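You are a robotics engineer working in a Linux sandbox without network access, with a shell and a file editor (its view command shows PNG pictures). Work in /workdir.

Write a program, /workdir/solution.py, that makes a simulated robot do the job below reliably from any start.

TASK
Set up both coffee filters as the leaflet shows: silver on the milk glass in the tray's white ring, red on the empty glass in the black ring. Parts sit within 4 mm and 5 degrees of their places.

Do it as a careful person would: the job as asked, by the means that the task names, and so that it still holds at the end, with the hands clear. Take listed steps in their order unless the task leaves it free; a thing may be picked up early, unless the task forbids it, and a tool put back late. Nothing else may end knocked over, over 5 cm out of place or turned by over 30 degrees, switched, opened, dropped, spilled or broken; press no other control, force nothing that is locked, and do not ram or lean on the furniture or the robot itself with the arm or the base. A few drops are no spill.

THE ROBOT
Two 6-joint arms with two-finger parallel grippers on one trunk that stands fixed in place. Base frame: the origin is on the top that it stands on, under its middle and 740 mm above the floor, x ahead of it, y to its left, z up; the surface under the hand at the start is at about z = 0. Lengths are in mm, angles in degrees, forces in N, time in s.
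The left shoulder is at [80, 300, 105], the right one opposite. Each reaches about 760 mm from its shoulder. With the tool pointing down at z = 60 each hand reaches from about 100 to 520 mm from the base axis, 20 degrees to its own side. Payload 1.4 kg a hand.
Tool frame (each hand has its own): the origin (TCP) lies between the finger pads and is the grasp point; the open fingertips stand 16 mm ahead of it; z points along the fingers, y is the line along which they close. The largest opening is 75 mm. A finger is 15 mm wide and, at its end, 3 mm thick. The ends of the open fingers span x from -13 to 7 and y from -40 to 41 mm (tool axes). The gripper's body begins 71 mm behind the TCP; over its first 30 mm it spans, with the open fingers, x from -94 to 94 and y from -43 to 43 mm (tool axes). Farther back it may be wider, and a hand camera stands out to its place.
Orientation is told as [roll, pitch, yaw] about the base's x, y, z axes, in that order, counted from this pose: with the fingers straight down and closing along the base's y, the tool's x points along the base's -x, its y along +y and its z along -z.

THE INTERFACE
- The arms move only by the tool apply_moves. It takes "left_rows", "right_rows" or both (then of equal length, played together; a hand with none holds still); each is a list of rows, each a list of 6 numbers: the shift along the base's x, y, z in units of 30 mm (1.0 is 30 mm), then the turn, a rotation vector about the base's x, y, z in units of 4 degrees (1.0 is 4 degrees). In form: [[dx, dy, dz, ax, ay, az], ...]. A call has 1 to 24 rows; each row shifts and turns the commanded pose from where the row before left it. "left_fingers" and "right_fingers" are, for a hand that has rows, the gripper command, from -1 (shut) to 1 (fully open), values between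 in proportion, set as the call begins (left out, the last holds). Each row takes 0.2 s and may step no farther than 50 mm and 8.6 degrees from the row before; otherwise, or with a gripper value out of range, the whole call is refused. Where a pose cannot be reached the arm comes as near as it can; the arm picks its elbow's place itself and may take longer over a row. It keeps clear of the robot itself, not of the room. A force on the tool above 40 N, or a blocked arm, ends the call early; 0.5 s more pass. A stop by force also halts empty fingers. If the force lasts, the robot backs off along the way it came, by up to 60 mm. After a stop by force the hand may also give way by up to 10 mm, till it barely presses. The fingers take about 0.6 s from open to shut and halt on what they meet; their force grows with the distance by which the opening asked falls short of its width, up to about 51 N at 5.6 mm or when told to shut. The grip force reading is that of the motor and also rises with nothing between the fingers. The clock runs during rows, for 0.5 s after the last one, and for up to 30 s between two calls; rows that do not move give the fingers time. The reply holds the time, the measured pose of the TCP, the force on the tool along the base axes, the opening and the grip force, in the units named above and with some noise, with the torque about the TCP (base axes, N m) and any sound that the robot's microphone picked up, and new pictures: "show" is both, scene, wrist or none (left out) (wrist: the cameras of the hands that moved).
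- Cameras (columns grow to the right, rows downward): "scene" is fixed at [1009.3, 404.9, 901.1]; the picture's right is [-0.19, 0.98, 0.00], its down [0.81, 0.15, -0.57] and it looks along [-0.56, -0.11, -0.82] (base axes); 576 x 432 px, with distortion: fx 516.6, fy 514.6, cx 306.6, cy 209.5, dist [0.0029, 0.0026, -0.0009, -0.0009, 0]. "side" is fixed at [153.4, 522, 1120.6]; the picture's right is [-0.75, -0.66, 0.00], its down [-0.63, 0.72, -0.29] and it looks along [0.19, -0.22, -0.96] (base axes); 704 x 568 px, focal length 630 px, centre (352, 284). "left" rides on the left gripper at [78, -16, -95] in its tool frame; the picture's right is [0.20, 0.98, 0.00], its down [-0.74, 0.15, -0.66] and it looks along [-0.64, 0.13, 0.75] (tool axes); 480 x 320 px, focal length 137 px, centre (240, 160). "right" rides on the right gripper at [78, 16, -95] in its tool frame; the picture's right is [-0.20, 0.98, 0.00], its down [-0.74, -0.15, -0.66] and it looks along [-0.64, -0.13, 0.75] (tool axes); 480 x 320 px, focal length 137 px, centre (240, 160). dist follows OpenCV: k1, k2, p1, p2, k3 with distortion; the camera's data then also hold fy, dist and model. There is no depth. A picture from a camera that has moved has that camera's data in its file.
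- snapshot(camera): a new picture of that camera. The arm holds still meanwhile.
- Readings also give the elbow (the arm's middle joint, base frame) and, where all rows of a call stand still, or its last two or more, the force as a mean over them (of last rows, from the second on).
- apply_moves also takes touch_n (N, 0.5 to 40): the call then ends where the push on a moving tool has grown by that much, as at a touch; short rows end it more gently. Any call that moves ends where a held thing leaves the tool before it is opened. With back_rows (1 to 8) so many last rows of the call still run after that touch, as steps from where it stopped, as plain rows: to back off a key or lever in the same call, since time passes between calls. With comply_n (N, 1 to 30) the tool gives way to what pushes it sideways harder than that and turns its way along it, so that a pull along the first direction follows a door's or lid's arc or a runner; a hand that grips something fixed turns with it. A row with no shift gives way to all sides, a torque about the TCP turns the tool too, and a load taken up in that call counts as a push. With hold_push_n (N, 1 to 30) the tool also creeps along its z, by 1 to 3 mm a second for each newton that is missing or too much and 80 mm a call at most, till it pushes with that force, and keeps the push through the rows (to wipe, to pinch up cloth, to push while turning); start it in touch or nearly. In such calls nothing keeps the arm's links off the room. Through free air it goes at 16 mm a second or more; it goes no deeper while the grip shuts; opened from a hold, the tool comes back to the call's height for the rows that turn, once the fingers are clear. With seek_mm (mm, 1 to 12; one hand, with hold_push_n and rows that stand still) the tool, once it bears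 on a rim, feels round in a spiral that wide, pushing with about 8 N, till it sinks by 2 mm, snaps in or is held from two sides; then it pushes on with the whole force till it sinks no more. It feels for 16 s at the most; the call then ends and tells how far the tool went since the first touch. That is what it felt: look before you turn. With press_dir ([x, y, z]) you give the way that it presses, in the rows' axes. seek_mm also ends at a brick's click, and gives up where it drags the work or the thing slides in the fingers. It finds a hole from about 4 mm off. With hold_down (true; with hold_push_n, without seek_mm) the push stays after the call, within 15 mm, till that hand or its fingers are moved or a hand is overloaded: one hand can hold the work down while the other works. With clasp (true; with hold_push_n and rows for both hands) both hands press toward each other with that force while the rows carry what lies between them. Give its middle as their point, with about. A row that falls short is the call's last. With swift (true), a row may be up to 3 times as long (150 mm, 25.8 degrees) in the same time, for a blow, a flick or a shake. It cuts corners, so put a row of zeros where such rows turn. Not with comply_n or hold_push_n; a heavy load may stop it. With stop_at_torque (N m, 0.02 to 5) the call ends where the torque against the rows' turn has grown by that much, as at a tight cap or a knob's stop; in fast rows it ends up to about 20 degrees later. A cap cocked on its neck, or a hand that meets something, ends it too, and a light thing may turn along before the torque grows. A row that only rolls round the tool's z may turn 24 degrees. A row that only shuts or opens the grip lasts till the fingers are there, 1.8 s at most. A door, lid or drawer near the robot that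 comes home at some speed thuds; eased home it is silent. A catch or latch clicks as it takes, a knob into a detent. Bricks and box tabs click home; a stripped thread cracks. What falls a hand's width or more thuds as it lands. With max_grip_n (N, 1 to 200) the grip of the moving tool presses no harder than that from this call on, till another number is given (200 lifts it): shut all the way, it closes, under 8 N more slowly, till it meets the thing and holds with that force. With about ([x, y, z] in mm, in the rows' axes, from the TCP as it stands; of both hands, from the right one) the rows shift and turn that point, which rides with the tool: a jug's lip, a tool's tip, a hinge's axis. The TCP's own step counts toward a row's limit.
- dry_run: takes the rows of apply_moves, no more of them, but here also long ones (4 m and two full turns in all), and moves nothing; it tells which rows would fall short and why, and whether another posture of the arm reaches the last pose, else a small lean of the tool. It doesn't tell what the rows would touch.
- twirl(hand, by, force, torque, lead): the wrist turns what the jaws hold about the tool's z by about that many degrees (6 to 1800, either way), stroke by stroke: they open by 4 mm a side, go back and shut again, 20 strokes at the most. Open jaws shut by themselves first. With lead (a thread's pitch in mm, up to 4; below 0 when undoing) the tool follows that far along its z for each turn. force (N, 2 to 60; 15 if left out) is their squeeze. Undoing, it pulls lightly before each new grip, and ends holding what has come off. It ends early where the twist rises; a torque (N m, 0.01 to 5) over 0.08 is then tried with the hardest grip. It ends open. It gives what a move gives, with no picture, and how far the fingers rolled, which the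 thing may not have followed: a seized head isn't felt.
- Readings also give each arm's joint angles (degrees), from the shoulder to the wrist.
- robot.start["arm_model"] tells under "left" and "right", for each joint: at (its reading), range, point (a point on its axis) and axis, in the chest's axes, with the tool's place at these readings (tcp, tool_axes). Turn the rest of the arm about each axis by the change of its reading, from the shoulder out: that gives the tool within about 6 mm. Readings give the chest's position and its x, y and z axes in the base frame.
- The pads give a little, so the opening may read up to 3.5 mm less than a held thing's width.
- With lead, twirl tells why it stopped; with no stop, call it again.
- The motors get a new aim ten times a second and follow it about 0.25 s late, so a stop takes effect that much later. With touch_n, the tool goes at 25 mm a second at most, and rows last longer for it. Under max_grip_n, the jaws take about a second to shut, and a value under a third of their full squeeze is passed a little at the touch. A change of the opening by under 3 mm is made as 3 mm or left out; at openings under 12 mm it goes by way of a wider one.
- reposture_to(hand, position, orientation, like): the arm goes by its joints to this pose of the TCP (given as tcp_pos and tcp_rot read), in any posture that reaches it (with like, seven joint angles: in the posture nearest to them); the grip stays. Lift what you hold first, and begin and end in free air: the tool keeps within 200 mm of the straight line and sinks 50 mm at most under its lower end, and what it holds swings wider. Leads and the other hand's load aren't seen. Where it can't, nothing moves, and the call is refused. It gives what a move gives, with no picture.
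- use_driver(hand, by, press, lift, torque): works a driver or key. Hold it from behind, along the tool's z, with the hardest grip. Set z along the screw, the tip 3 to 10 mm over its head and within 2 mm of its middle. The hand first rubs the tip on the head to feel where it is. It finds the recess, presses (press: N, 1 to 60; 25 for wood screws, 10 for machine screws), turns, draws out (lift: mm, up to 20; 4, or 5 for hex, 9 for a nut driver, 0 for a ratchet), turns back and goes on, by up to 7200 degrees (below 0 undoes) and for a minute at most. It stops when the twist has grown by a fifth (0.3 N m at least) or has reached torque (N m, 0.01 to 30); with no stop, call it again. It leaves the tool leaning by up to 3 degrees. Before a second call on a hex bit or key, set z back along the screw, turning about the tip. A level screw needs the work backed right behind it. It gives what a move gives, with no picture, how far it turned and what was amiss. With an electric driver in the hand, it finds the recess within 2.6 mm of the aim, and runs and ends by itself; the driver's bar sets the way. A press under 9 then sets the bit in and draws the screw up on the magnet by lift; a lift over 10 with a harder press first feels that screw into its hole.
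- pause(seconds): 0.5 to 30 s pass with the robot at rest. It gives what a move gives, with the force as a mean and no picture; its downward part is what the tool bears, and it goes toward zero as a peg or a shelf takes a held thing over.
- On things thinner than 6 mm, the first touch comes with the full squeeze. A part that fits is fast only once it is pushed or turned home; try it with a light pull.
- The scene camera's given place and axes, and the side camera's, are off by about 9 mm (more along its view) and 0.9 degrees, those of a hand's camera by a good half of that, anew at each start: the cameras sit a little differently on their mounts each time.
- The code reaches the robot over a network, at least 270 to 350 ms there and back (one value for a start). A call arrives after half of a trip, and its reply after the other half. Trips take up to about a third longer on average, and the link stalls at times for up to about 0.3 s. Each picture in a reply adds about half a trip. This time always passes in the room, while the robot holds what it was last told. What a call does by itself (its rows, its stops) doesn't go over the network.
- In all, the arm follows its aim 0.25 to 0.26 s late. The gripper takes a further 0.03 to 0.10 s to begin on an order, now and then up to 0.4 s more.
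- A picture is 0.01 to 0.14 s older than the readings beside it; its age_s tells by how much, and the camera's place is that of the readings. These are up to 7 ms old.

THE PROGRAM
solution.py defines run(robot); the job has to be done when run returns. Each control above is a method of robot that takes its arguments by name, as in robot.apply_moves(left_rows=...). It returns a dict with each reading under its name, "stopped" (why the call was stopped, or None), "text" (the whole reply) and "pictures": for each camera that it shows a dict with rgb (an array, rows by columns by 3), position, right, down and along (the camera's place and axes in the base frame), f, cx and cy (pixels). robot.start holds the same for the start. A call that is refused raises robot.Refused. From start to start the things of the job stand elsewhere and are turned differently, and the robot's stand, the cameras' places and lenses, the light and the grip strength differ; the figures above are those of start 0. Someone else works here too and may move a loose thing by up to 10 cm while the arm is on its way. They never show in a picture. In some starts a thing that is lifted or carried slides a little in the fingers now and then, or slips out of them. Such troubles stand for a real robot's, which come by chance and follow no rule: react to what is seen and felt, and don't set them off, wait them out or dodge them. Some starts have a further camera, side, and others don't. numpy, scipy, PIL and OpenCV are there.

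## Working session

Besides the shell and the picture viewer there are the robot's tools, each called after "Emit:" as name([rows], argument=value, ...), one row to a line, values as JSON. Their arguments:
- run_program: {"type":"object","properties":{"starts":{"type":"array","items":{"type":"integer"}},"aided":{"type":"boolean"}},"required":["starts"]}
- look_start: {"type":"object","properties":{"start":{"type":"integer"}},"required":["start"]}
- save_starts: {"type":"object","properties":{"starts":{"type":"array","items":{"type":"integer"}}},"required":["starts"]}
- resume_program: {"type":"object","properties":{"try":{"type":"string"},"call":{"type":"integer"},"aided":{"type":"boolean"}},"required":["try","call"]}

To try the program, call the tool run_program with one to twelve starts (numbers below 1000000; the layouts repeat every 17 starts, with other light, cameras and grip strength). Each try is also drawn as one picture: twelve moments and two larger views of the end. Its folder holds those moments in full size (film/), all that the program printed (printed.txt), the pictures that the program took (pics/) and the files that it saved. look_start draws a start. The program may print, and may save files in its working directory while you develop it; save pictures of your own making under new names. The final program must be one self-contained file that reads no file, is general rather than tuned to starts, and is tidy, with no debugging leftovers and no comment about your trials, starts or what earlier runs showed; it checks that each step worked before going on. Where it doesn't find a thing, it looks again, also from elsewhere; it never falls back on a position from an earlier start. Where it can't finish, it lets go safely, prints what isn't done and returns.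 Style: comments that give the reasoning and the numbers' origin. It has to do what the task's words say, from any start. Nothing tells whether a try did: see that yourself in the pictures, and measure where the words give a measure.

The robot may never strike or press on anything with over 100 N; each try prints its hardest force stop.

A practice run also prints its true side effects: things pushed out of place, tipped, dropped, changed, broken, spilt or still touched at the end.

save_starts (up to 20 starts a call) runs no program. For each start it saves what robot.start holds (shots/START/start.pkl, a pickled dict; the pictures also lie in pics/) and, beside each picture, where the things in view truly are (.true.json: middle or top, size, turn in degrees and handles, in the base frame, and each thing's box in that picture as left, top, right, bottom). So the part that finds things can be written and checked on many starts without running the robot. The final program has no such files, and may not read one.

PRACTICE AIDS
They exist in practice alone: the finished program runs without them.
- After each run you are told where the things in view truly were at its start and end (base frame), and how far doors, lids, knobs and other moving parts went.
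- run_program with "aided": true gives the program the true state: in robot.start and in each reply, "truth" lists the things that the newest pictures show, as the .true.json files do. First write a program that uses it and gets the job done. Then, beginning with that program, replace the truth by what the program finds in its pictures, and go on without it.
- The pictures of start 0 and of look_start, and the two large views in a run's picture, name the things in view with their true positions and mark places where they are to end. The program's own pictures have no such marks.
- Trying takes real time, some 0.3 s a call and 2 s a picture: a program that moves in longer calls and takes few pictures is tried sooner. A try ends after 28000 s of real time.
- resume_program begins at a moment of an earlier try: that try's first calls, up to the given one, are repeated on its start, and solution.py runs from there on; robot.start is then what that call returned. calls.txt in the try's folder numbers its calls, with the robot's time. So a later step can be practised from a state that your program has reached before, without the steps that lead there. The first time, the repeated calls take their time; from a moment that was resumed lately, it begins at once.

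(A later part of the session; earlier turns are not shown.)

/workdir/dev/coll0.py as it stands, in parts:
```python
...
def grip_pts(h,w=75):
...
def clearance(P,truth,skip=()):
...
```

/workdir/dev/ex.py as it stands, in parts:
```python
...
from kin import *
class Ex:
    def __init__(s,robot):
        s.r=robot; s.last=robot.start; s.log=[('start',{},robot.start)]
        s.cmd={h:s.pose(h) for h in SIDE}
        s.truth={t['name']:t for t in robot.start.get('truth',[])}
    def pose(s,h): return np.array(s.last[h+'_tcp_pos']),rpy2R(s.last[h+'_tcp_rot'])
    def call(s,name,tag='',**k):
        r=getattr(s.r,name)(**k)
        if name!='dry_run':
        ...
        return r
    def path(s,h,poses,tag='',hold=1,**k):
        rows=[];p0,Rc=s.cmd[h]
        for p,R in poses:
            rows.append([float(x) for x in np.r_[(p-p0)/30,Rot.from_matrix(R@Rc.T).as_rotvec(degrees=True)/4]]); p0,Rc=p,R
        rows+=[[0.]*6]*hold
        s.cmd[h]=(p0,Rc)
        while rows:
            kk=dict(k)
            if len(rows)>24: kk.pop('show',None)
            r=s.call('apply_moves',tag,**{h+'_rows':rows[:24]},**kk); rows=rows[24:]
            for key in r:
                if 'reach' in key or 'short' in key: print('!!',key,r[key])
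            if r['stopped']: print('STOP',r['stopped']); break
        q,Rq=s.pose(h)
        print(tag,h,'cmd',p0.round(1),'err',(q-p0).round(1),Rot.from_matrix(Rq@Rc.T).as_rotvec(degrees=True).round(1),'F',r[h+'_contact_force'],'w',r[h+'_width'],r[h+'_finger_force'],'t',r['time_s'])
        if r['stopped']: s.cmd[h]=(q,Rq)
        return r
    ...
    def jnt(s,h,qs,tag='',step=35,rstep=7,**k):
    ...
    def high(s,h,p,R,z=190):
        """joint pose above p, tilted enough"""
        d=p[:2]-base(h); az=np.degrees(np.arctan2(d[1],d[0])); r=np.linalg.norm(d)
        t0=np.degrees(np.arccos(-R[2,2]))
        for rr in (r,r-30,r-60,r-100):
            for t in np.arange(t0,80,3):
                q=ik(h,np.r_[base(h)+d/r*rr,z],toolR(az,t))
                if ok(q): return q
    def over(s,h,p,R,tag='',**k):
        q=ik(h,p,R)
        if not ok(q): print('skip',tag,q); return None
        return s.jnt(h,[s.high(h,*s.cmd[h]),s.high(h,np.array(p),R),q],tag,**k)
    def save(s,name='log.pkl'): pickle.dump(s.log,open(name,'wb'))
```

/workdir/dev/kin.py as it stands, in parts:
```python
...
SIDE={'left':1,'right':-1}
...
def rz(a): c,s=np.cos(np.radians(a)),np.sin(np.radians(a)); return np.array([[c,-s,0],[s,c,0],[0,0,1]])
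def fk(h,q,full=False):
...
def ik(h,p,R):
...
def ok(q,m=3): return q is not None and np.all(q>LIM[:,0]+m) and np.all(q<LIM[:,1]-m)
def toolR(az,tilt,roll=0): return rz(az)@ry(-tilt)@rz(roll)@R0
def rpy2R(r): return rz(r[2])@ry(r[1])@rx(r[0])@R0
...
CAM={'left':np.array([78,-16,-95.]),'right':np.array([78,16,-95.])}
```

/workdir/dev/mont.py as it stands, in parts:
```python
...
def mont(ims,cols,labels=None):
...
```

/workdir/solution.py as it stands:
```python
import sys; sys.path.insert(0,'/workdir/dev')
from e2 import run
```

View /workdir/tmp/m.png

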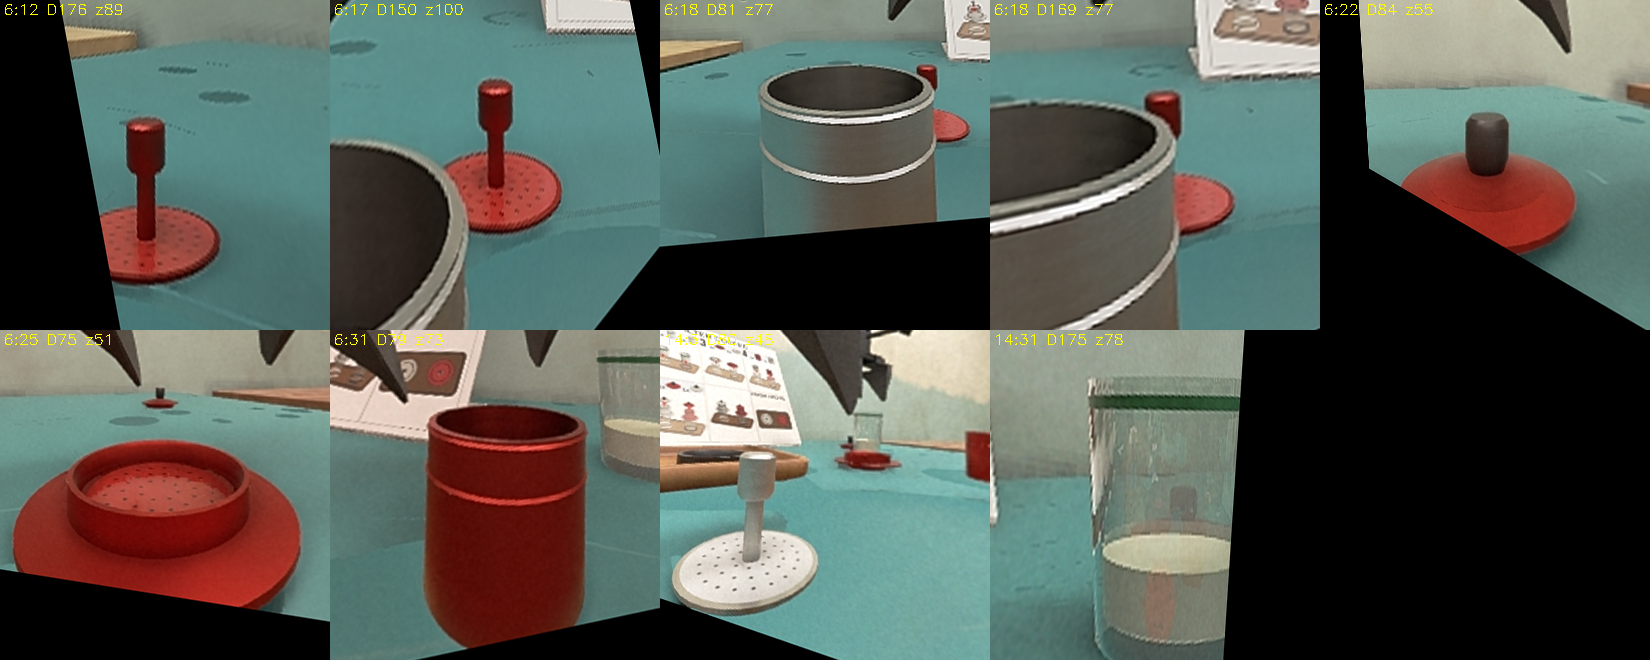

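```bash
cd /workdir; cat > dev/geo.py <<'E'
import numpy as np, cv2, pickle
from scipy.ndimage import map_coordinates
from kin import *
G0=dict(g_top=29,g_in=26.5,g_bot=24.5,g_h=82,g_b0=72,g_b1=77,g_br=28.8,m_r=23,m_z=28,
 s_r=42,s_z0=5,s_z1=6.5,s_co=29.5,s_cz=9,s_h=18,s_ci=27,s_fz=9,s_sk=25,
 c_r=25.5,c_h=52,c_ro=26,c_ri=23.7,c_bz=36,c_fz=15,
 t_r=23,t_z=2,t_s=3,t_k=6,t_k0=25,t_h=38,
 l_r=28.5,l_z0=4,l_z1=5,l_k=7,l_k0=13,l_h=31,l_sk=23,
 r_o=28.5,r_i=25,r_z0=6,r_z1=14,r_d=55)
def shapes(g):
    g=type('G',(),g)
    S={}
    S['glass']=dict(solid=None,circles=[(g.g_top,g.g_h),(g.g_in,g.g_h),(g.g_br,g.g_b0,'near'),(g.g_br+.25,g.g_b1,'near'),(g.g_bot,0,'near')],sides=[(g.g_bot,0,g.g_top,g.g_h)])
    S['milk']=dict(S['glass'],circles=S['glass']['circles']+[(g.m_r,g.m_z)])
    S['saucer']=dict(solid=[(0,0),(g.s_sk,0),(g.s_sk,g.s_z0),(g.s_r,g.s_z0),(g.s_r,g.s_z1),(g.s_co,g.s_cz),(g.s_co,g.s_h),(g.s_ci,g.s_h),(g.s_ci,g.s_fz),(0,g.s_fz)],
        circles=[(g.s_r,g.s_z0,'near'),(g.s_r,g.s_z1,'far'),(g.s_co,g.s_cz),(g.s_co,g.s_h),(g.s_ci,g.s_h),(g.s_ci,g.s_fz)],sides=[(g.s_co,g.s_cz,g.s_co,g.s_h)])
    S['chamber']=dict(solid=[(0,0),(g.c_r,0),(g.c_r,g.c_h),(g.c_ri,g.c_h),(g.c_ri,g.c_fz),(0,g.c_fz)],
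        circles=[(g.c_r,0),(g.c_ro,g.c_h,'far'),(g.c_ri,g.c_h),(g.c_ri,g.c_fz)],sides=[(g.c_r,0,g.c_r,g.c_h)])
    S['tamper']=dict(solid=[(0,0),(g.t_r,0),(g.t_r,g.t_z),(g.t_s,g.t_z),(g.t_s,g.t_k0),(g.t_k,g.t_k0),(g.t_k,g.t_h),(0,g.t_h)],
        circles=[(g.t_r,0,'near'),(g.t_r,g.t_z,'far'),(g.t_k-.5,g.t_h,'far')],sides=[(g.t_s,g.t_z,g.t_s,g.t_k0),(g.t_k,g.t_k0,g.t_k,g.t_h)])
    S['lid']=dict(solid=[(0,0),(g.l_sk,0),(g.l_sk,g.l_z0),(g.l_r,g.l_z0),(g.l_r,g.l_z1),(g.l_k,g.l_k0),(g.l_k,g.l_h),(0,g.l_h)],
        circles=[(g.l_r,g.l_z0,'near'),(g.l_r,g.l_z1,'far'),(g.l_k-1,g.l_k0,'near'),(g.l_k-1,g.l_h,'far')],sides=[(g.l_k,g.l_k0,g.l_k,g.l_h)])
    S['ring']=dict(solid=[(g.r_i,g.r_z0),(g.r_o,g.r_z0),(g.r_o,g.r_z1),(g.r_i,g.r_z1)],
        circles=[(g.r_o,g.r_z0),(g.r_o,g.r_z1),(g.r_i,g.r_z1),(g.r_i,g.r_z0)],sides=[])
    return S
def kind(n):
    if n=='milk glass': return 'milk'
    return n.split()[-1]
def occ(solid):
    m=np.zeros((400,240),np.uint8)
    cv2.fillPoly(m,[np.round(np.array(solid)*4*16).astype(np.int32)],1,shift=4)
    m=cv2.erode(np.hstack([m[:,::-1],m]),np.ones((3,3),np.uint8),borderValue=0)[:,240:]
    return m
def blocked(m,P,C,n=110,L=110):
    d=C-P; d/=np.linalg.norm(d,axis=1)[:,None]
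    X=P[:,None]+d[:,None]*np.linspace(1,L,n)[None,:,None]
    r=np.hypot(X[...,0],X[...,1])*4; z=X[...,2]*4
    ins=(r<239)&(z>=0)&(z<399)
    return (m[np.clip(z,0,399).astype(int),np.clip(r,0,239).astype(int)]*ins).any(1)
def outline(sh,C,n=48):
    """points in the object's frame, camera at C"""
    ph=np.arctan2(C[1],C[0]); rho=np.hypot(C[0],C[1]); P=[];T=[];K=[];I=[]
    for i,c in enumerate(sh['circles']):
        m=n if c[0]>15 else n//4
        a=(np.arange(m)+.5)/m*2*np.pi
        P.append(np.c_[c[0]*np.cos(a+ph),c[0]*np.sin(a+ph),np.full(m,c[1])]);T.append(np.c_[-np.sin(a+ph),np.cos(a+ph),0*a])
        near=np.cos(a)*rho>c[0]
        K.append(np.ones(m,bool) if len(c)==2 else near if c[2]=='near' else ~near); I+=[i]*m
    for i,(r1,z1,r2,z2) in enumerate(sh['sides']):
        cs=(r1+(r2-r1)/(z2-z1)*(C[2]-z1))/rho
        m=max(3,int((z2-z1)/4)); t=(np.arange(m)+.5)/m
        for s in(1,-1):
            a=ph+s*np.arccos(np.clip(cs,-1,1)); r=r1+(r2-r1)*t
            P.append(np.c_[r*np.cos(a),r*np.sin(a),z1+(z2-z1)*t]);T.append(np.tile([(r2-r1)*np.cos(a),(r2-r1)*np.sin(a),z2-z1],(m,1))/(z2-z1));K.append(np.full(m,abs(cs)<1)); I+=[10+i]*m
    return np.vstack(P),np.vstack(T),np.concatenate(K),np.array(I)
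def proj(X,C,R,pic):
    Y=(X-C)@R.T
    z=np.maximum(Y[...,2],1)
    return np.stack([Y[...,0]/z*pic['f']+pic['cx']-.5,Y[...,1]/z*pic['f']+pic['cy']-.5],-1)
def things(truth,g=G0):
    O={}
    for t in truth:
        n=t['name'];c=np.array(t['centre'][:2]+[0.])
        if n=='leaflet': continue
        if n=='coffee tray':
            u=rz(t['yaw'])[:,0]
            O['white ring']=c-u*g['r_d'];O['black ring']=c+u*g['r_d']
        else: O[n]=c
    return O
def grip_mask(pics):
    a=np.array([p['rgb'].astype(float) for p in pics]).max(3)
    m=(np.percentile(a,70,axis=0)<95).astype(np.uint8); m[:125]=0
    m=cv2.morphologyEx(m,cv2.MORPH_CLOSE,np.ones((5,5),np.uint8)); m[255:]=1
    return cv2.dilate(m,np.ones((7,7),np.uint8))
def tensor(rgb,sig=0.8,eps=4):
    im=cv2.GaussianBlur(rgb.astype('f4'),(0,0),sig)
    gx=cv2.Sobel(im,cv2.CV_32F,1,0,scale=1/8);gy=cv2.Sobel(im,cv2.CV_32F,0,1,scale=1/8)
    xx=(gx*gx).sum(2);yy=(gy*gy).sum(2);xy=(gx*gy).sum(2);d=xx+yy+eps**2
    return (xx-yy)/d,2*xy/d
E
cat > tmp/a.py <<'E'
import sys; sys.path.insert(0,'dev')
from geo import *; from mont import mont
S=shapes(G0); M={k:occ(s['solid']) if s['solid'] else None for k,s in S.items()}
out={}
for run in('003_start6','003_start14'):
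    L=pickle.load(open(f'runs/{run}/log.pkl','rb'))
    O=things(L[0][2]['truth'])
    for h in SIDE:
        V=[(i,r,r['pictures'][h]) for i,(tag,k,r) in enumerate(L) if h in r.get('pictures',{})]
        mask=grip_mask([v[2] for v in V]); obs=[]; ims=[]
        for i,r,p in V:
            C=p['position'];R=np.array([p['right'],p['down'],p['along']])
            A,B=tensor(p['rgb']);A*=1-mask;B*=1-mask
            A=np.pad(A,100);B=np.pad(B,100);im=p['rgb'][:,:,::-1].copy()
            for n,c in O.items():
                d=c+[0,0,15]-C;D=np.linalg.norm(d)
                if D>380 or d@R[2]<0.45*D: continue
                P,T,K,I=outline(S[kind(n)],C-c)
                if M[kind(n)] is not None: K&=~blocked(M[kind(n)],P,C-c)
                P=P[K]+c;T=T[K];u=proj(P,C,R,p);t=proj(P+T*.1,C,R,p)-u
                ins=(u[:,0]>0)&(u[:,0]<479)&(u[:,1]>0)&(u[:,1]<319)
                if ins.mean()<0.6: continue
                u=u[ins];t=t[ins]
                al=np.arctan2(t[:,0],-t[:,1]); w=35
                sc=sum(A[y-w:y+w+1,x-w:x+w+1]*np.cos(2*a)+B[y-w:y+w+1,x-w:x+w+1]*np.sin(2*a) for (x,y),a in zip(np.round(u).astype(int)+100,al))/len(u)
                sc=cv2.GaussianBlur(sc,(0,0),1.)
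                y,x=np.unravel_index(sc.argmax(),sc.shape)
                X=P[ins].mean(0)
                obs.append((i,n,X,proj(X,C,R,p)+[x-w,y-w],sc.max()))
                for a in u+[x-w,y-w]: cv2.circle(im,tuple(int(v*16) for v in a),8,(0,255,255) if sc.max()>0.3 else (255,0,255),-1,shift=4)
                cv2.line(im,tuple(u.mean(0).astype(int)),tuple((u.mean(0)+[x-w,y-w]).astype(int)),(255,0,0),1)
            ims.append(im)
        out[run,h]=obs
        cv2.imwrite(f'tmp/o_{run}_{h}.png',mont(ims[1:13],3))
pickle.dump(out,open('tmp/obs.pkl','wb'))
E
python3 tmp/a.py
```

```text
(no output)
```

View /workdir/tmp/o_003_start6_left.png

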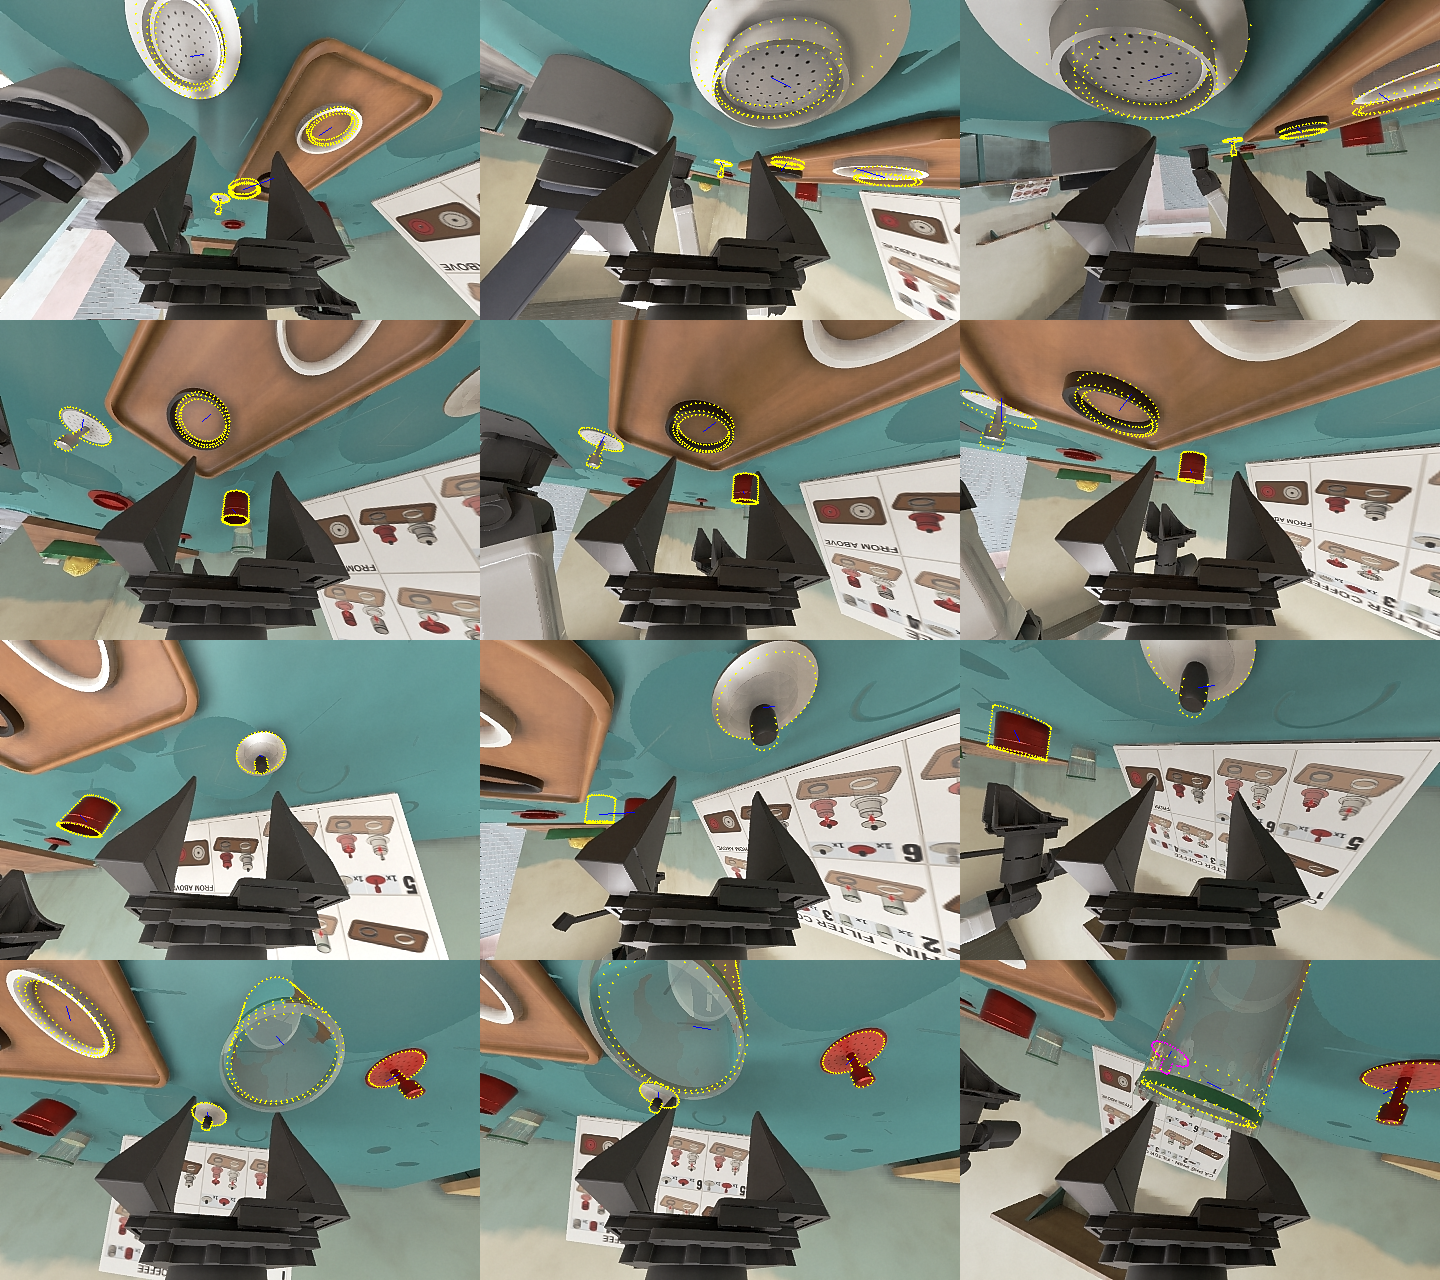

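```bash
cd /workdir; cat > dev/ba.py <<'E'
from geo import *
from scipy.optimize import least_squares
def joints(r,h): return ik(h,np.array(r[h+'_tcp_pos']),rpy2R(r[h+'_tcp_rot']))
def mount(r,h):
    p=r['pictures'][h];Rt=rpy2R(r[h+'_tcp_rot'])
    return Rt.T@(p['position']-r[h+'_tcp_pos']),np.array([p['right'],p['down'],p['along']])@Rt
def grav(h,q):
    p,R,P,A=fk(h,q,True)
    coms=[(1,(P[1]+P[2])/2,1.47),(2,(P[2]+P[3])/2,0.98),(3,P[3]+(P[4]-P[3])*.7,0.47),(4,P[4]+R[:,2]*20,0.4),(5,P[4]+R[:,2]*75,0.5)]
    return np.array([sum(np.cross(c-P[j],[0,0,-9.81e-3*m])@A[j] for k,c,m in coms if k>=j) for j in range(6)])
def model_cam(h,q,x,mt):
    g=grav(h,q)
    p,R=fk(h,q+x[:6]+np.r_[0,x[12:15]*g[1:4],x[15]*g[4],0])
    return p+R@(mt[0]+x[6:9]),mt[1]@(R@Rot.from_rotvec(x[9:12],degrees=True).as_matrix()).T
SIG=np.r_[[3]*6,[4]*3,[.6]*3,.3,.3,1,1]
def edges(rgbf,u,n,w,mask=None):
    s=np.arange(-w-1,w+1.01,.25)
    X=u[:,None]+n[:,None]*s[None,:,None]
    v=np.stack([map_coordinates(rgbf[...,c],[X[...,1],X[...,0]],order=3,prefilter=False,mode='nearest') for c in range(3)],-1)
    g=np.linalg.norm(v[:,2:]-v[:,:-2],axis=2)*2; s=s[1:-1]
    pk=np.zeros_like(g,bool);pk[:,1:-1]=(g[:,1:-1]>g[:,:-2])&(g[:,1:-1]>=g[:,2:]);pk&=np.abs(s)<=w
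    sc=pk*np.minimum(g,25)*np.exp(-.5*(s/(w*.6))**2)
    j=np.clip(sc.argmax(1),1,len(s)-2);i=np.arange(len(u))
    a,b,c=g[i,j-1],g[i,j],g[i,j+1]
    d=s[j]+.25*np.clip((a-c)/(2*np.minimum(a-2*b+c,-1e-6)),-1,1)
    good=(sc.max(1)>0)&(b>4)&(u[:,0]>3)&(u[:,0]<476)&(u[:,1]>3)&(u[:,1]<316)
    if mask is not None: good&=mask[np.clip(u[:,1],0,319).astype(int),np.clip(u[:,0],0,479).astype(int)]==0
    return d,good,b
E
cat > tmp/b.py <<'E'
import sys; sys.path.insert(0,'dev')
from ba import *
np.set_printoptions(precision=2,suppress=True,linewidth=170)
obs=pickle.load(open('tmp/obs.pkl','rb')); out={}
for (run,h),ob in obs.items():
    L=pickle.load(open(f'runs/{run}/log.pkl','rb')); mt=mount(L[0][2],h)
    ob=[o for o in ob if o[4]>0.3 and np.linalg.norm(o[2]-L[o[0]][2]['pictures'][h]['position'])>100]
    ids=sorted({o[0] for o in ob}); Q={i:joints(L[i][2],h) for i in ids}
    def res(x):
        cams={i:model_cam(h,Q[i],x,mt) for i in ids}
        return np.r_[np.concatenate([(proj(o[2],*cams[o[0]],L[o[0]][2]['pictures'][h])-o[3])/1.5 for o in ob]),x/SIG]
    r=least_squares(res,np.zeros(16),loss='cauchy',f_scale=1.5)
    print(run,h,len(ob),np.median(np.abs(r.fun[:-16]))*1.5,r.x,mt[0]); out[run,h]=r.x
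pickle.dump(out,open('tmp/x0.pkl','wb')); print(mt[1].round(4).tolist())
E
python3 tmp/b.py
```

```text
003_start6 left 39 1.1110030303058522 [-0.7   2.24  0.07 -0.1  -1.45 -3.99  0.58  0.8   1.09 -0.07 -0.35  0.05 -0.11 -0.09 -0.73 -0.14] [ 78.09 -16.32 -94.76]
003_start6 right 33 1.1964823828193687 [ 1.31 -0.34 -0.68 -0.45  2.76  0.7   4.62  1.13 -0.65  0.26  0.33 -0.01  0.11 -0.03  0.15 -0.13] [ 78.46  16.2  -95.69]
003_start14 left 40 0.8038523556856347 [ -1.62  -3.71   4.04  -1.96   0.89  -2.07   4.15 -33.59   3.78  -0.2   -0.01   0.07   0.11  -0.67  -0.51   0.11] [ 77.59 -15.92 -94.97]
003_start14 right 33 1.387047728942676 [ 0.43 -0.92 -2.45 -0.38  0.97 -1.61  0.41  3.2   6.75  1.38  1.28 -0.18  0.14  0.44 -0.07 -0.02] [ 77.36  15.74 -95.74]
[[-0.2033, 0.9791, 0.0001], [-0.7385, -0.1532, -0.6565], [-0.6428, -0.1335, 0.7544]]
```

```bash
cd /workdir; cat > dev/ba2.py <<'E'
from ba import *
from scipy.ndimage import spline_filter
class V: pass
def load_views(run,h,x,skip=()):
    L=pickle.load(open(f'runs/{run}/log.pkl','rb')); mt=mount(L[0][2],h)
    W=[(i,r,r['pictures'][h]) for i,(tag,k,r) in enumerate(L) if h in r.get('pictures',{})]
    mask=grip_mask([v[2] for v in W]); out=[]
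    for i,r,p in W:
        if i in skip: continue
        v=V();v.run=run;v.h=h;v.i=i;v.p=p;v.mask=mask;v.q=joints(r,h);v.mt=mt;v.truth=L[0][2]['truth'];v.r=r
        v.C0,v.R0=model_cam(h,v.q,x,mt);v.C,v.R=v.C0,v.R0
        im=cv2.GaussianBlur(p['rgb'].astype('f4'),(0,0),.5)
        v.f=np.stack([spline_filter(im[...,c],output='f4') for c in range(3)],-1)
        out.append(v)
    return out
def measure(v,g,w,Dmax=420):
    S=shapes(g);M={k:occ(s['solid']) if s['solid'] else None for k,s in S.items()};O=things(v.truth,g);v.obs=[]
    for n,c in O.items():
        d=c+[0,0,15]-v.C;D=np.linalg.norm(d)
        if D>Dmax or d@v.R[2]<0.35*D: continue
        P,T,K,I=outline(S[kind(n)],v.C-c)
        if M[kind(n)] is not None: K&=~blocked(M[kind(n)],P,v.C-c)
        for n2,c2 in O.items():
            if n2!=n and np.linalg.norm(c2-v.C)<D:
                e=P+c-v.C;t=np.clip(((c2-v.C)[:2]@e[:,:2].T)/(e[:,:2]**2).sum(1),0,1);X=v.C+e*t[:,None]-c2
                hh={'glass':95,'milk':95,'chamber':60}.get(kind(n2),20)
                K&=~((np.hypot(X[:,0],X[:,1])<33)&(X[:,2]<hh))
        K&=(P+c-v.C)@v.R[2]>15
        u=proj(P+c,v.C,v.R,v.p);t=proj(P+c+T*.1,v.C,v.R,v.p)-u;nn=np.c_[-t[:,1],t[:,0]]/np.linalg.norm(t,axis=1)[:,None].clip(1e-9)
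        dd,good,b=edges(v.f,u,nn,w,v.mask);good&=K
        if good.sum()>8: v.obs.append((n,good,(u+nn*dd[:,None])[good],nn[good],I[good],D))
def resid(v,C,R,S,O):
    out=[np.zeros(0)]
    for n,good,m,nn,I,D in v.obs:
        P=outline(S[kind(n)],v.C-O[n])[0][good]+O[n]
        out.append(((proj(P,C,R,v.p)-m)*nn).sum(1))
    return np.concatenate(out)
def upd(v,x): return v.C+x[:3],v.R@Rot.from_rotvec(x[3:],degrees=True).as_matrix().T
def fit_view(v,g,ws=(5,3,2,1.5)):
    S=shapes(g);O=things(v.truth,g)
    for w in ws:
        measure(v,g,w)
        if not v.obs: return
        P=np.vstack([outline(S[kind(n)],v.C-O[n])[0][good]+O[n] for n,good,*_ in v.obs]);m=np.vstack([o[2] for o in v.obs]);nn=np.vstack([o[3] for o in v.obs])
        def res(x):
            C,R=upd(v,x)
            return np.r_[((proj(P,C,R,v.p)-m)*nn).sum(1),(C-v.C0)/6,Rot.from_matrix(R.T@v.R0).as_rotvec(degrees=True)/2]
        r=least_squares(res,np.zeros(6),loss='cauchy',f_scale=w/4)
        v.C,v.R=upd(v,r.x); v.med=np.median(np.abs(r.fun[:-6])); v.n=len(m)
        v.cov=np.linalg.inv(r.jac.T@r.jac)
def fit_geo(VS,g,fixed,Ginit):
    keys=[k for k in g if k not in fixed]; H=np.zeros((len(keys),)*2);b=np.zeros(len(keys))
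    base=(shapes(g),);SS=[]
    for k in keys:
        g2=dict(g);g2[k]+=.01;SS.append((shapes(g2),g2))
    for v in VS:
        if not v.obs or v.med>0.6: continue
        O=things(v.truth,g);r0=resid(v,v.C,v.R,base[0],O)
        Jg=np.array([(resid(v,v.C,v.R,S,things(v.truth,g2))-r0)/.01 for S,g2 in SS]).T
        Jc=np.array([(resid(v,*upd(v,e*.01),base[0],O)-r0)/.01 for e in np.eye(6)]).T
        Dw=np.concatenate([np.full(len(o[2]),1 if o[5]<200 else .15) for o in v.obs])
        w=Dw/(1+(r0/.4)**2)
        Hc=Jc.T@(Jc*w[:,None])+np.diag([1/36]*3+[1/4]*3);Hx=Jg.T@(Jc*w[:,None]);Ki=np.linalg.inv(Hc)
        H+=Jg.T@(Jg*w[:,None])-Hx@Ki@Hx.T;b+=Jg.T@(w*r0)-Hx@Ki@(Jc.T@(w*r0))
    H+=np.eye(len(keys))*.5;b+=.5*np.array([g[k]-Ginit[k] for k in keys])
    d=-np.linalg.solve(H,b)*1.3
    return {**g,**{k:g[k]+x for k,x in zip(keys,d)}}
def zoom(v,g,n,size=400,draw=True):
    S=shapes(g);O=things(v.truth,g);c=O[n];sh=S[kind(n)]
    P,T,K,I=outline(sh,v.C-c)
    if sh['solid']: K&=~blocked(occ(sh['solid']),P,v.C-c)
    u=proj(P[K]+c,v.C,v.R,v.p);lo=u.min(0);hi=u.max(0);mid=(lo+hi)/2;s=size/((hi-lo).max()*1.15)
    A=np.array([[s,0,size/2-s*mid[0]],[0,s,size/2-s*mid[1]]])*[[1],[1]]
    im=cv2.warpAffine(v.p['rgb'][:,:,::-1],A,(size,size),flags=cv2.INTER_CUBIC)
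    if draw:
        for a in u@A[:,:2].T+A[:,2]: cv2.circle(im,tuple(int(x*16) for x in a),16,(0,255,255),-1,cv2.LINE_AA,shift=4)
    return im[::-1,::-1]
E
cat > tmp/b.py <<'E'
import sys; sys.path.insert(0,'dev')
from ba2 import *; from mont import mont
np.set_printoptions(precision=2,suppress=True,linewidth=170)
X=pickle.load(open('tmp/x0.pkl','rb'))
VS=sum([load_views(run,h,x) for (run,h),x in X.items() if (run,h)!=('003_start14','left')],[])
g=dict(G0,r_o=31,r_i=27,s_co=30.5,s_ci=28);Gi=dict(g)
for it in range(10):
    for v in VS: fit_view(v,g,(5,3,2) if it<3 else (2,1.5))
    g=fit_geo(VS,g,('g_h','s_h','c_h','t_h','l_h','s_sk','l_sk'),Gi)
    print(it,np.median([v.med for v in VS if v.obs]),sum(v.med>.6 for v in VS if v.obs))
print({k:round(float(x),2) for k,x in g.items()})
pickle.dump((VS,g),open('tmp/vs.pkl','wb'))
ims=[];lab=[]
for kd in('glass','milk','saucer','chamber','tamper','lid','ring'):
    c=sorted([(-o[1].sum()/o[5],k,o[0]) for k,v in enumerate(VS) for o in v.obs if kind(o[0])==kd])[:{'glass':2,'milk':2,'saucer':4}.get(kd,3)]
    for _,k,n in c: ims.append(zoom(VS[k],g,n,370));lab.append(f'{k} {VS[k].med:.2f}')
cv2.imwrite('tmp/m.png',mont(ims,5,lab))
E
time python3 tmp/b.py
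```

```text
0 0.3900307003264015 0
1 0.3537737336497933 0
2 0.3151647201156105 1
3 0.2847973801066936 0
4 0.2868152731204998 0
5 0.27016116704145876 0
6 0.26326795432822436 0
7 0.2725942037893898 0
8 0.27346413416710014 0
9 0.27029466020844417 0
{'g_top': 29.16, 'g_in': 26.46, 'g_bot': 24.55, 'g_h': 82.0, 'g_b0': 72.74, 'g_b1': 76.97, 'g_br': 28.71, 'm_r': 23.3, 'm_z': 27.66, 's_r': 40.98, 's_z0': 6.06, 's_z1': 7.56, 's_co': 29.72, 's_cz': 9.21, 's_h': 18.0, 's_ci': 27.77, 's_fz': 8.36, 's_sk': 25.0, 'c_r': 24.88, 'c_h': 52.0, 'c_ro': 26.0, 'c_ri': 23.92, 'c_bz': 36.0, 'c_fz': 16.27, 't_r': 22.46, 't_z': 2.66, 't_s': 2.82, 't_k': 5.93, 't_k0': 25.0, 't_h': 38.0, 'l_r': 28.69, 'l_z0': 5.49, 'l_z1': 6.65, 'l_k': 7.09, 'l_k0': 13.06, 'l_h': 31.0, 'l_sk': 23.0, 'r_o': 30.99, 'r_i': 27.43, 'r_z0': 6.78, 'r_z1': 14.88, 'r_d': 55.67}
real	0m51.029s
user	0m52.243s
sys	0m0.704s
```

View /workdir/tmp/m.png

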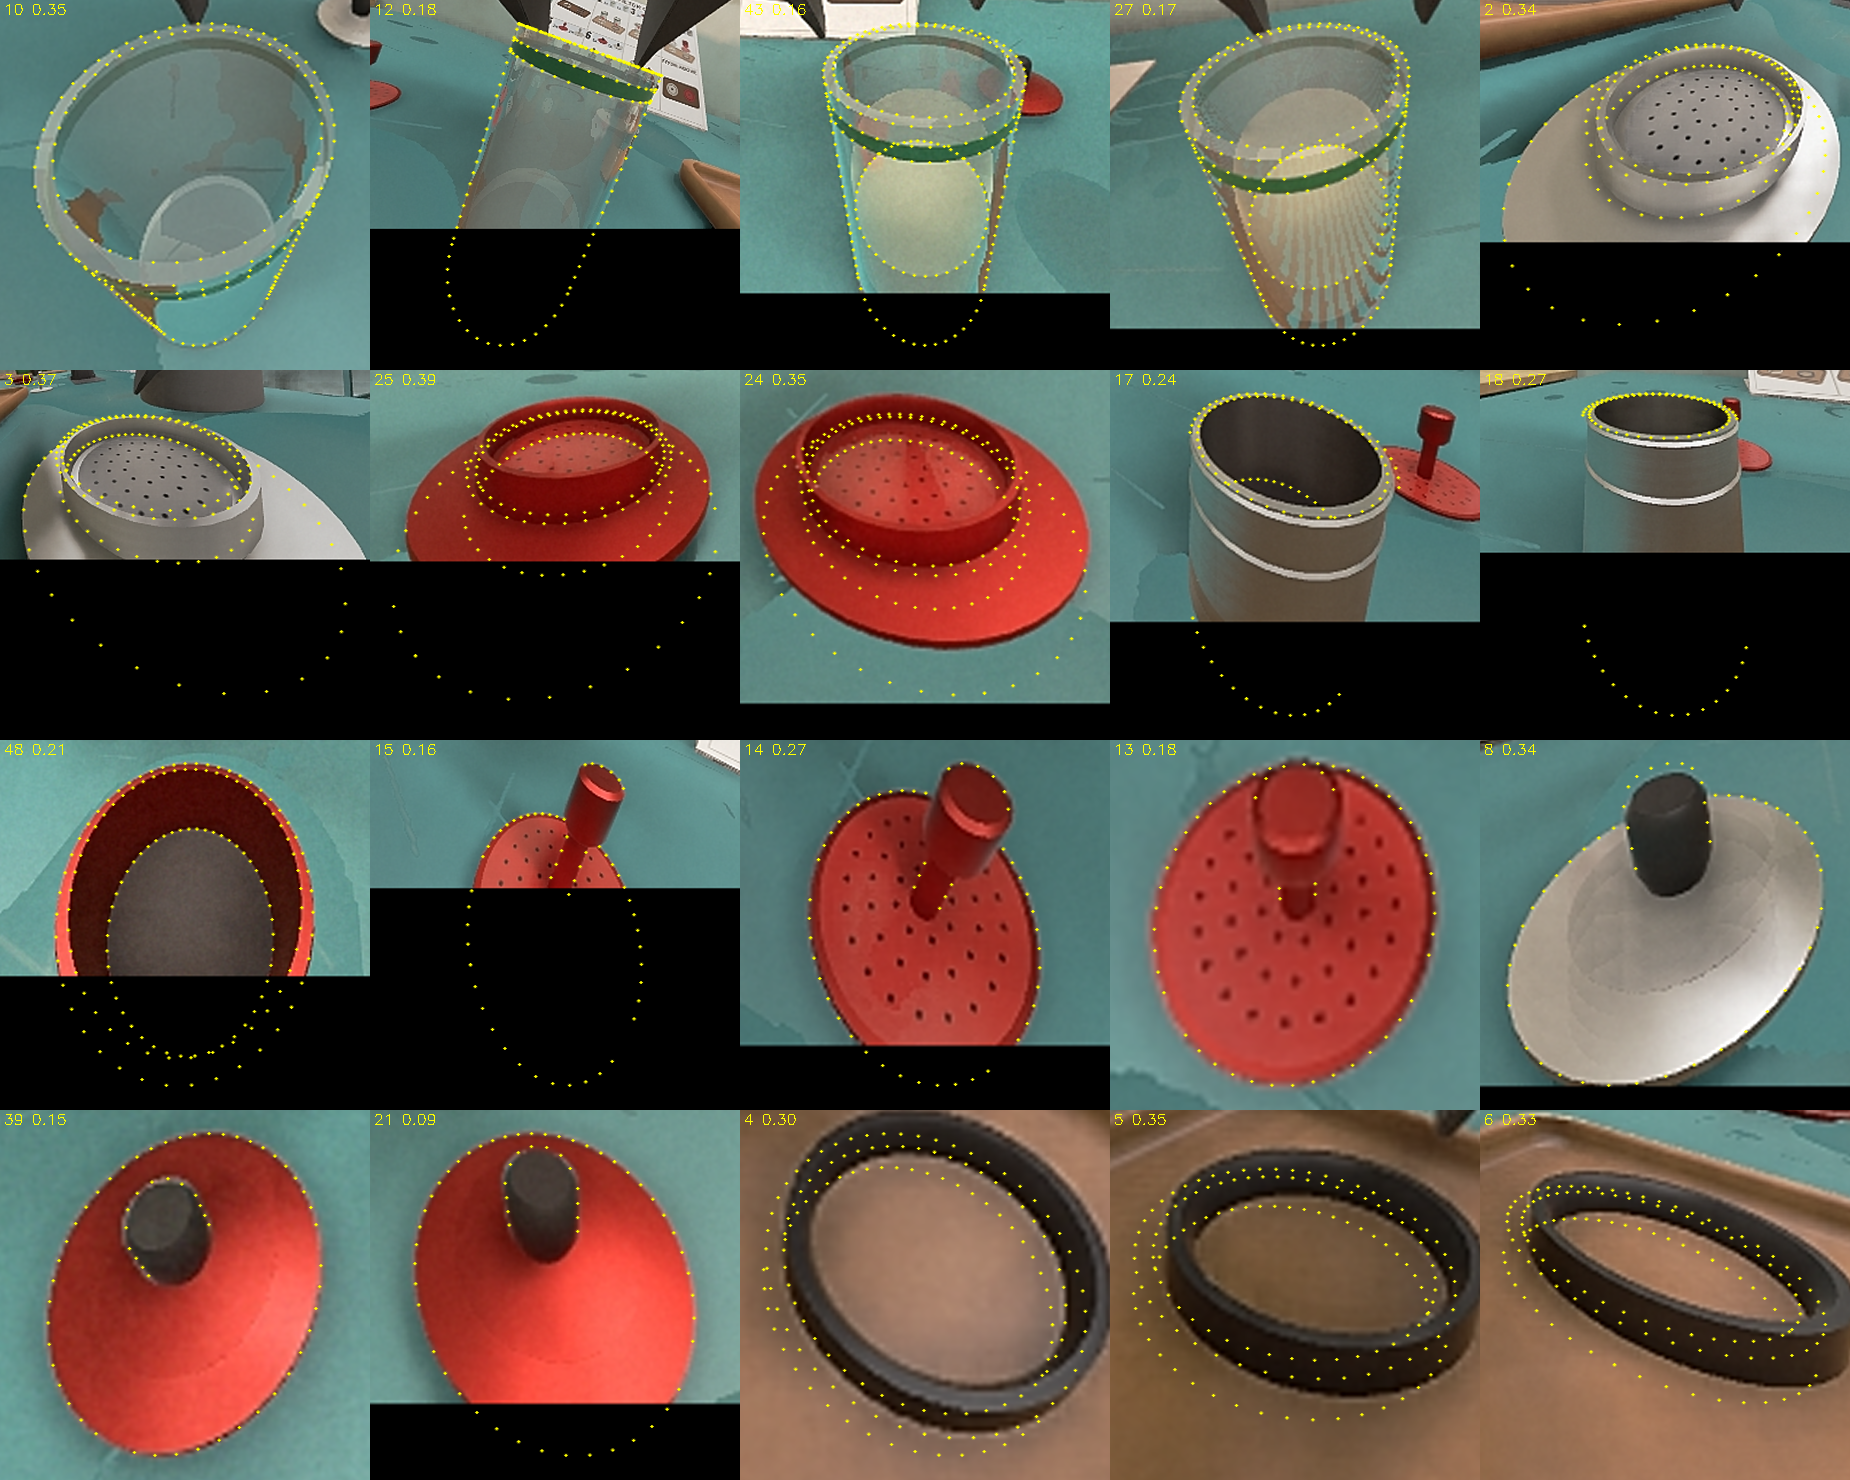

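```bash
cd /workdir; cat > tmp/a.py <<'E'
import sys; sys.path.insert(0,'dev')
from ba import *
np.set_printoptions(precision=2,suppress=True,linewidth=170,sign=' ',floatmode='fixed')
for run,h,rng in(('003_start6','left',range(1,15)),('003_start14','right',range(22,31))):
    L=pickle.load(open(f'runs/{run}/log.pkl','rb'))
    for i in rng:
        tag,k,r=L[i]
        if h+'_rows' not in k: continue
        p,R=k['cmd'][h];qc=ik(h,p,R);q=joints(r,h)
        rows=[w for w in k[h+'_rows'] if any(w)]
        if not rows: continue
        w=np.array(rows[-1]);qp=ik(h,p-w[:3]*30,Rot.from_rotvec(-w[3:]*4,degrees=True).as_matrix()@R)
        print(i,'err',q-qc,'last step',qc-qp,'g',grav(h,q)[1:5])
E
python3 tmp/a.py
```

```text
1 err [-0.17  0.60 -0.31  0.38  0.62  0.43] last step [ 0.05 -0.10  6.89 -6.62 -0.93 -3.93] g [ 5.23  4.70  0.20  0.02]
2 err [ 0.36 -0.26 -0.93  0.75  0.70 -0.63] last step [-1.07  0.61  6.61 -7.09 -1.60  0.43] g [ 1.96  5.15  0.84  0.04]
3 err [ 0.24 -0.41 -0.96  1.20  0.82  0.41] last step [-0.67  0.62  6.51 -6.86 -2.54 -5.76] g [ 1.22  5.26  0.97  0.06]
4 err [ 0.19 -0.99 -0.32  0.28 -0.38 -0.37] last step [ 0.03  1.29  4.77 -3.75  0.56  1.83] g [ 9.22  4.86  0.25 -0.01]
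5 err [-0.52 -0.41 -0.40  0.66 -0.28  0.55] last step [ 0.12  0.27  7.21 -7.48  0.23 -0.29] g [ 7.10  5.12  0.71 -0.00]
6 err [ 0.12 -0.52 -0.95  0.90 -0.29  0.58] last step [ 0.18  1.17  6.43 -7.59  0.39 -0.21] g [ 6.10  5.17  0.93 -0.01]
7 err [-0.12  0.97 -0.54  0.46 -0.41  0.58] last step [ 0.18 -0.82  7.81 -6.97  0.33 -0.27] g [ 7.84  4.82  0.26 -0.01]
8 err [ 0.05 -0.62 -0.84  0.98  1.01  0.65] last step [-0.08  0.68  5.99 -6.54 -1.42 -4.85] g [ 6.42  5.05  0.78  0.04]
9 err [ 0.37 -0.71 -0.77  0.95  0.56  0.35] last step [-0.76  1.44  5.30 -6.59 -2.30 -1.49] g [ 5.46  5.24  1.03  0.04]
10 err [ 0.32 -0.56 -0.83  0.71  0.63 -0.54] last step [-0.65 -0.07  7.16 -7.03 -0.58  1.85] g [ 4.72  4.81  0.31  0.01]
11 err [ 0.41  0.11 -0.69  0.67  0.56 -0.63] last step [-0.52 -0.02  6.92 -6.85 -0.76  0.52] g [ 4.18  4.96  0.47  0.02]
12 err [ 0.26 -0.60 -0.88  1.16  0.50 -0.43] last step [-2.08  0.28  6.25 -6.30 -2.83  2.21] g [ 0.89  5.54  1.04  0.05]
13 err [ 0.55 -0.11 -0.80  0.59 -0.52 -0.51] last step [-0.31 -0.30  7.33 -6.96  0.62  4.65] g [ 6.04  4.78  0.26 -0.02]
14 err [ 0.48 -0.59 -0.75  0.78 -0.41 -0.32] last step [-0.29  0.27  6.48 -6.72  0.56  4.23] g [ 4.64  4.90  0.55 -0.02]
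23 err [ 0.25 -0.53 -1.27  1.12 -0.37 -0.81] last step [-0.48  0.64  6.53 -4.91  0.27  6.09] g [ 9.74  4.90  0.29 -0.01]
24 err [ 0.23  1.14 -0.92  1.27  0.72  0.47] last step [-0.48 -0.08  7.51 -7.23 -1.98 -2.20] g [ 8.91  5.19  0.71  0.05]
25 err [-0.45 -1.14 -0.47  1.14 -0.74  0.79] last step [ 1.22  2.13  4.86 -6.78  3.01 -1.89] g [ 6.90  5.15  1.11 -0.05]
26 err [-0.43  1.15 -0.94  0.90 -0.64  0.46] last step [ 0.59 -1.15  8.00 -6.73  1.02 -1.16] g [ 7.86  4.86  0.26 -0.02]
27 err [ 0.25 -0.12 -1.03  1.10  0.70  0.57] last step [-0.14  0.18  5.92 -6.04 -1.10 -3.07] g [ 5.18  5.22  0.73  0.02]
28 err [ 0.51 -0.66 -0.65  1.02  0.04 -0.68] last step [-0.24  1.24  6.14 -7.38 -0.21  1.18] g [ 3.39  5.45  1.11  0.00]
29 err [-0.35 -0.97 -0.53  0.67  0.43  0.57] last step [ 0.56  0.77  5.63 -5.12 -0.39 -6.06] g [ 7.28  4.62  0.14  0.01]
30 err [-0.40 -0.06 -0.73  1.31  0.63  0.48] last step [ 0.16  0.13  6.18 -6.19 -1.11 -5.61] g [ 5.16  4.91  0.52  0.04]
```

```bash
cd /workdir; python3 - <<'E'
s=open('dev/ex.py').read()
s=s.replace("        rows+=[[0.]*6]*hold\n","""        if check:
            st=max(1,int(np.ceil(len(poses)/20))); big=[];a,b=s.cmd[h]
            for p,R in poses[::-1][::st][::-1]:
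                big.append([float(x) for x in np.r_[(p-a)/30,Rot.from_matrix(R@b.T).as_rotvec(degrees=True)/4]]); a,b=p,R
            r=s.r.dry_run(**{h+'_rows':big})
            if 'would fall short' in r['text']: print('dry',tag,p0.round(),r['text'][:150],file=OUT); return None
        rows+=[[0.]*6]*hold
""").replace("hold=1,**k","hold=1,check=False,**k").replace("'t',r['time_s'])","'t',r['time_s'],file=OUT,flush=True)").replace("class Ex:","OUT=open('out.txt','a')\nclass Ex:")
s=s.replace("if r['stopped']: s.cmd[h]=(q,Rq)","if r['stopped'] or 'out of reach' in r['text']: s.cmd[h]=(q,Rq)")
open('dev/ex.py','w').write(s)
E
cat > dev/e3.py <<'E'
import numpy as np
from kin import *; from ex import Ex; from coll0 import *
def run(robot):
    e=Ex(robot); rng=np.random.default_rng(1)
    try:
        for h in SIDE:
            names=[n for n,t in e.truth.items() if n!='leaflet' and (t['centre'][1]*SIDE[h]>-50)]
            if 'coffee tray' in names: names.append('coffee tray')
            names.sort(key=lambda n:np.arctan2(*(np.array(e.truth[n]['centre'][:2])-base(h))[::-1]))
            G=grip_pts(h)
            for n in names:
                for lo,hi,dlo,dhi in((0,15,110,160),(20,40,90,130),(40,60,85,120)):
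                    c=np.array(e.truth[n]['centre']); tries=0
                    for it in range(2000):
                        d=c[:2]-base(h); az=np.degrees(np.arctan2(d[1],d[0]))+rng.uniform(-25,25)
                        R=toolR(az,rng.uniform(lo,hi),rng.uniform(-25,25))
                        a=np.radians(rng.uniform(12,30)); ray=np.array([-np.sin(a),rng.uniform(-0.6,0.6),np.cos(a)]); ray/=np.linalg.norm(ray)
                        p=c-R@(CAM[h]+ray*rng.uniform(dlo,dhi+it/30))
                        if np.linalg.norm((p+R@CAM[h])[:2]-base(h))<125: continue
                        q=ik(h,p,R)
                        if not ok(q,6): continue
                        qh=e.high(h,p,R)
                        if qh is None: continue
                        if min(clearance(G@RR.T+pp,e.truth) for pp,RR in[fk(h,q+(qh-q)*t) for t in np.linspace(0,1,8)])<24: continue
                        tries+=1
                        if e.over(h,p,R,n,show='wrist',hold=2,check=True):
                            if lo==20: e.jnt(h,[q+(qh-q)*.25],n+' up',show='wrist',hold=2,check=True)
                            break
                        if tries>3: break
            e.over(h,np.r_[base(h)+[150,250*SIDE[h]],190],toolR(60*SIDE[h],20),'park',check=True)
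        h='right'
        q=ik(h,*e.cmd[h])
        for st in [1]*8+[-1]*16+[1]*16:
            q=q+st*np.array([.15,.25,.25,.25,.2,.2]); e.path(h,[fk(h,q)],'ramp',hold=1)
    finally:
        e.save()
E
sed -i 's/e2/e3/' solution.py
```

```text
(no output)
```

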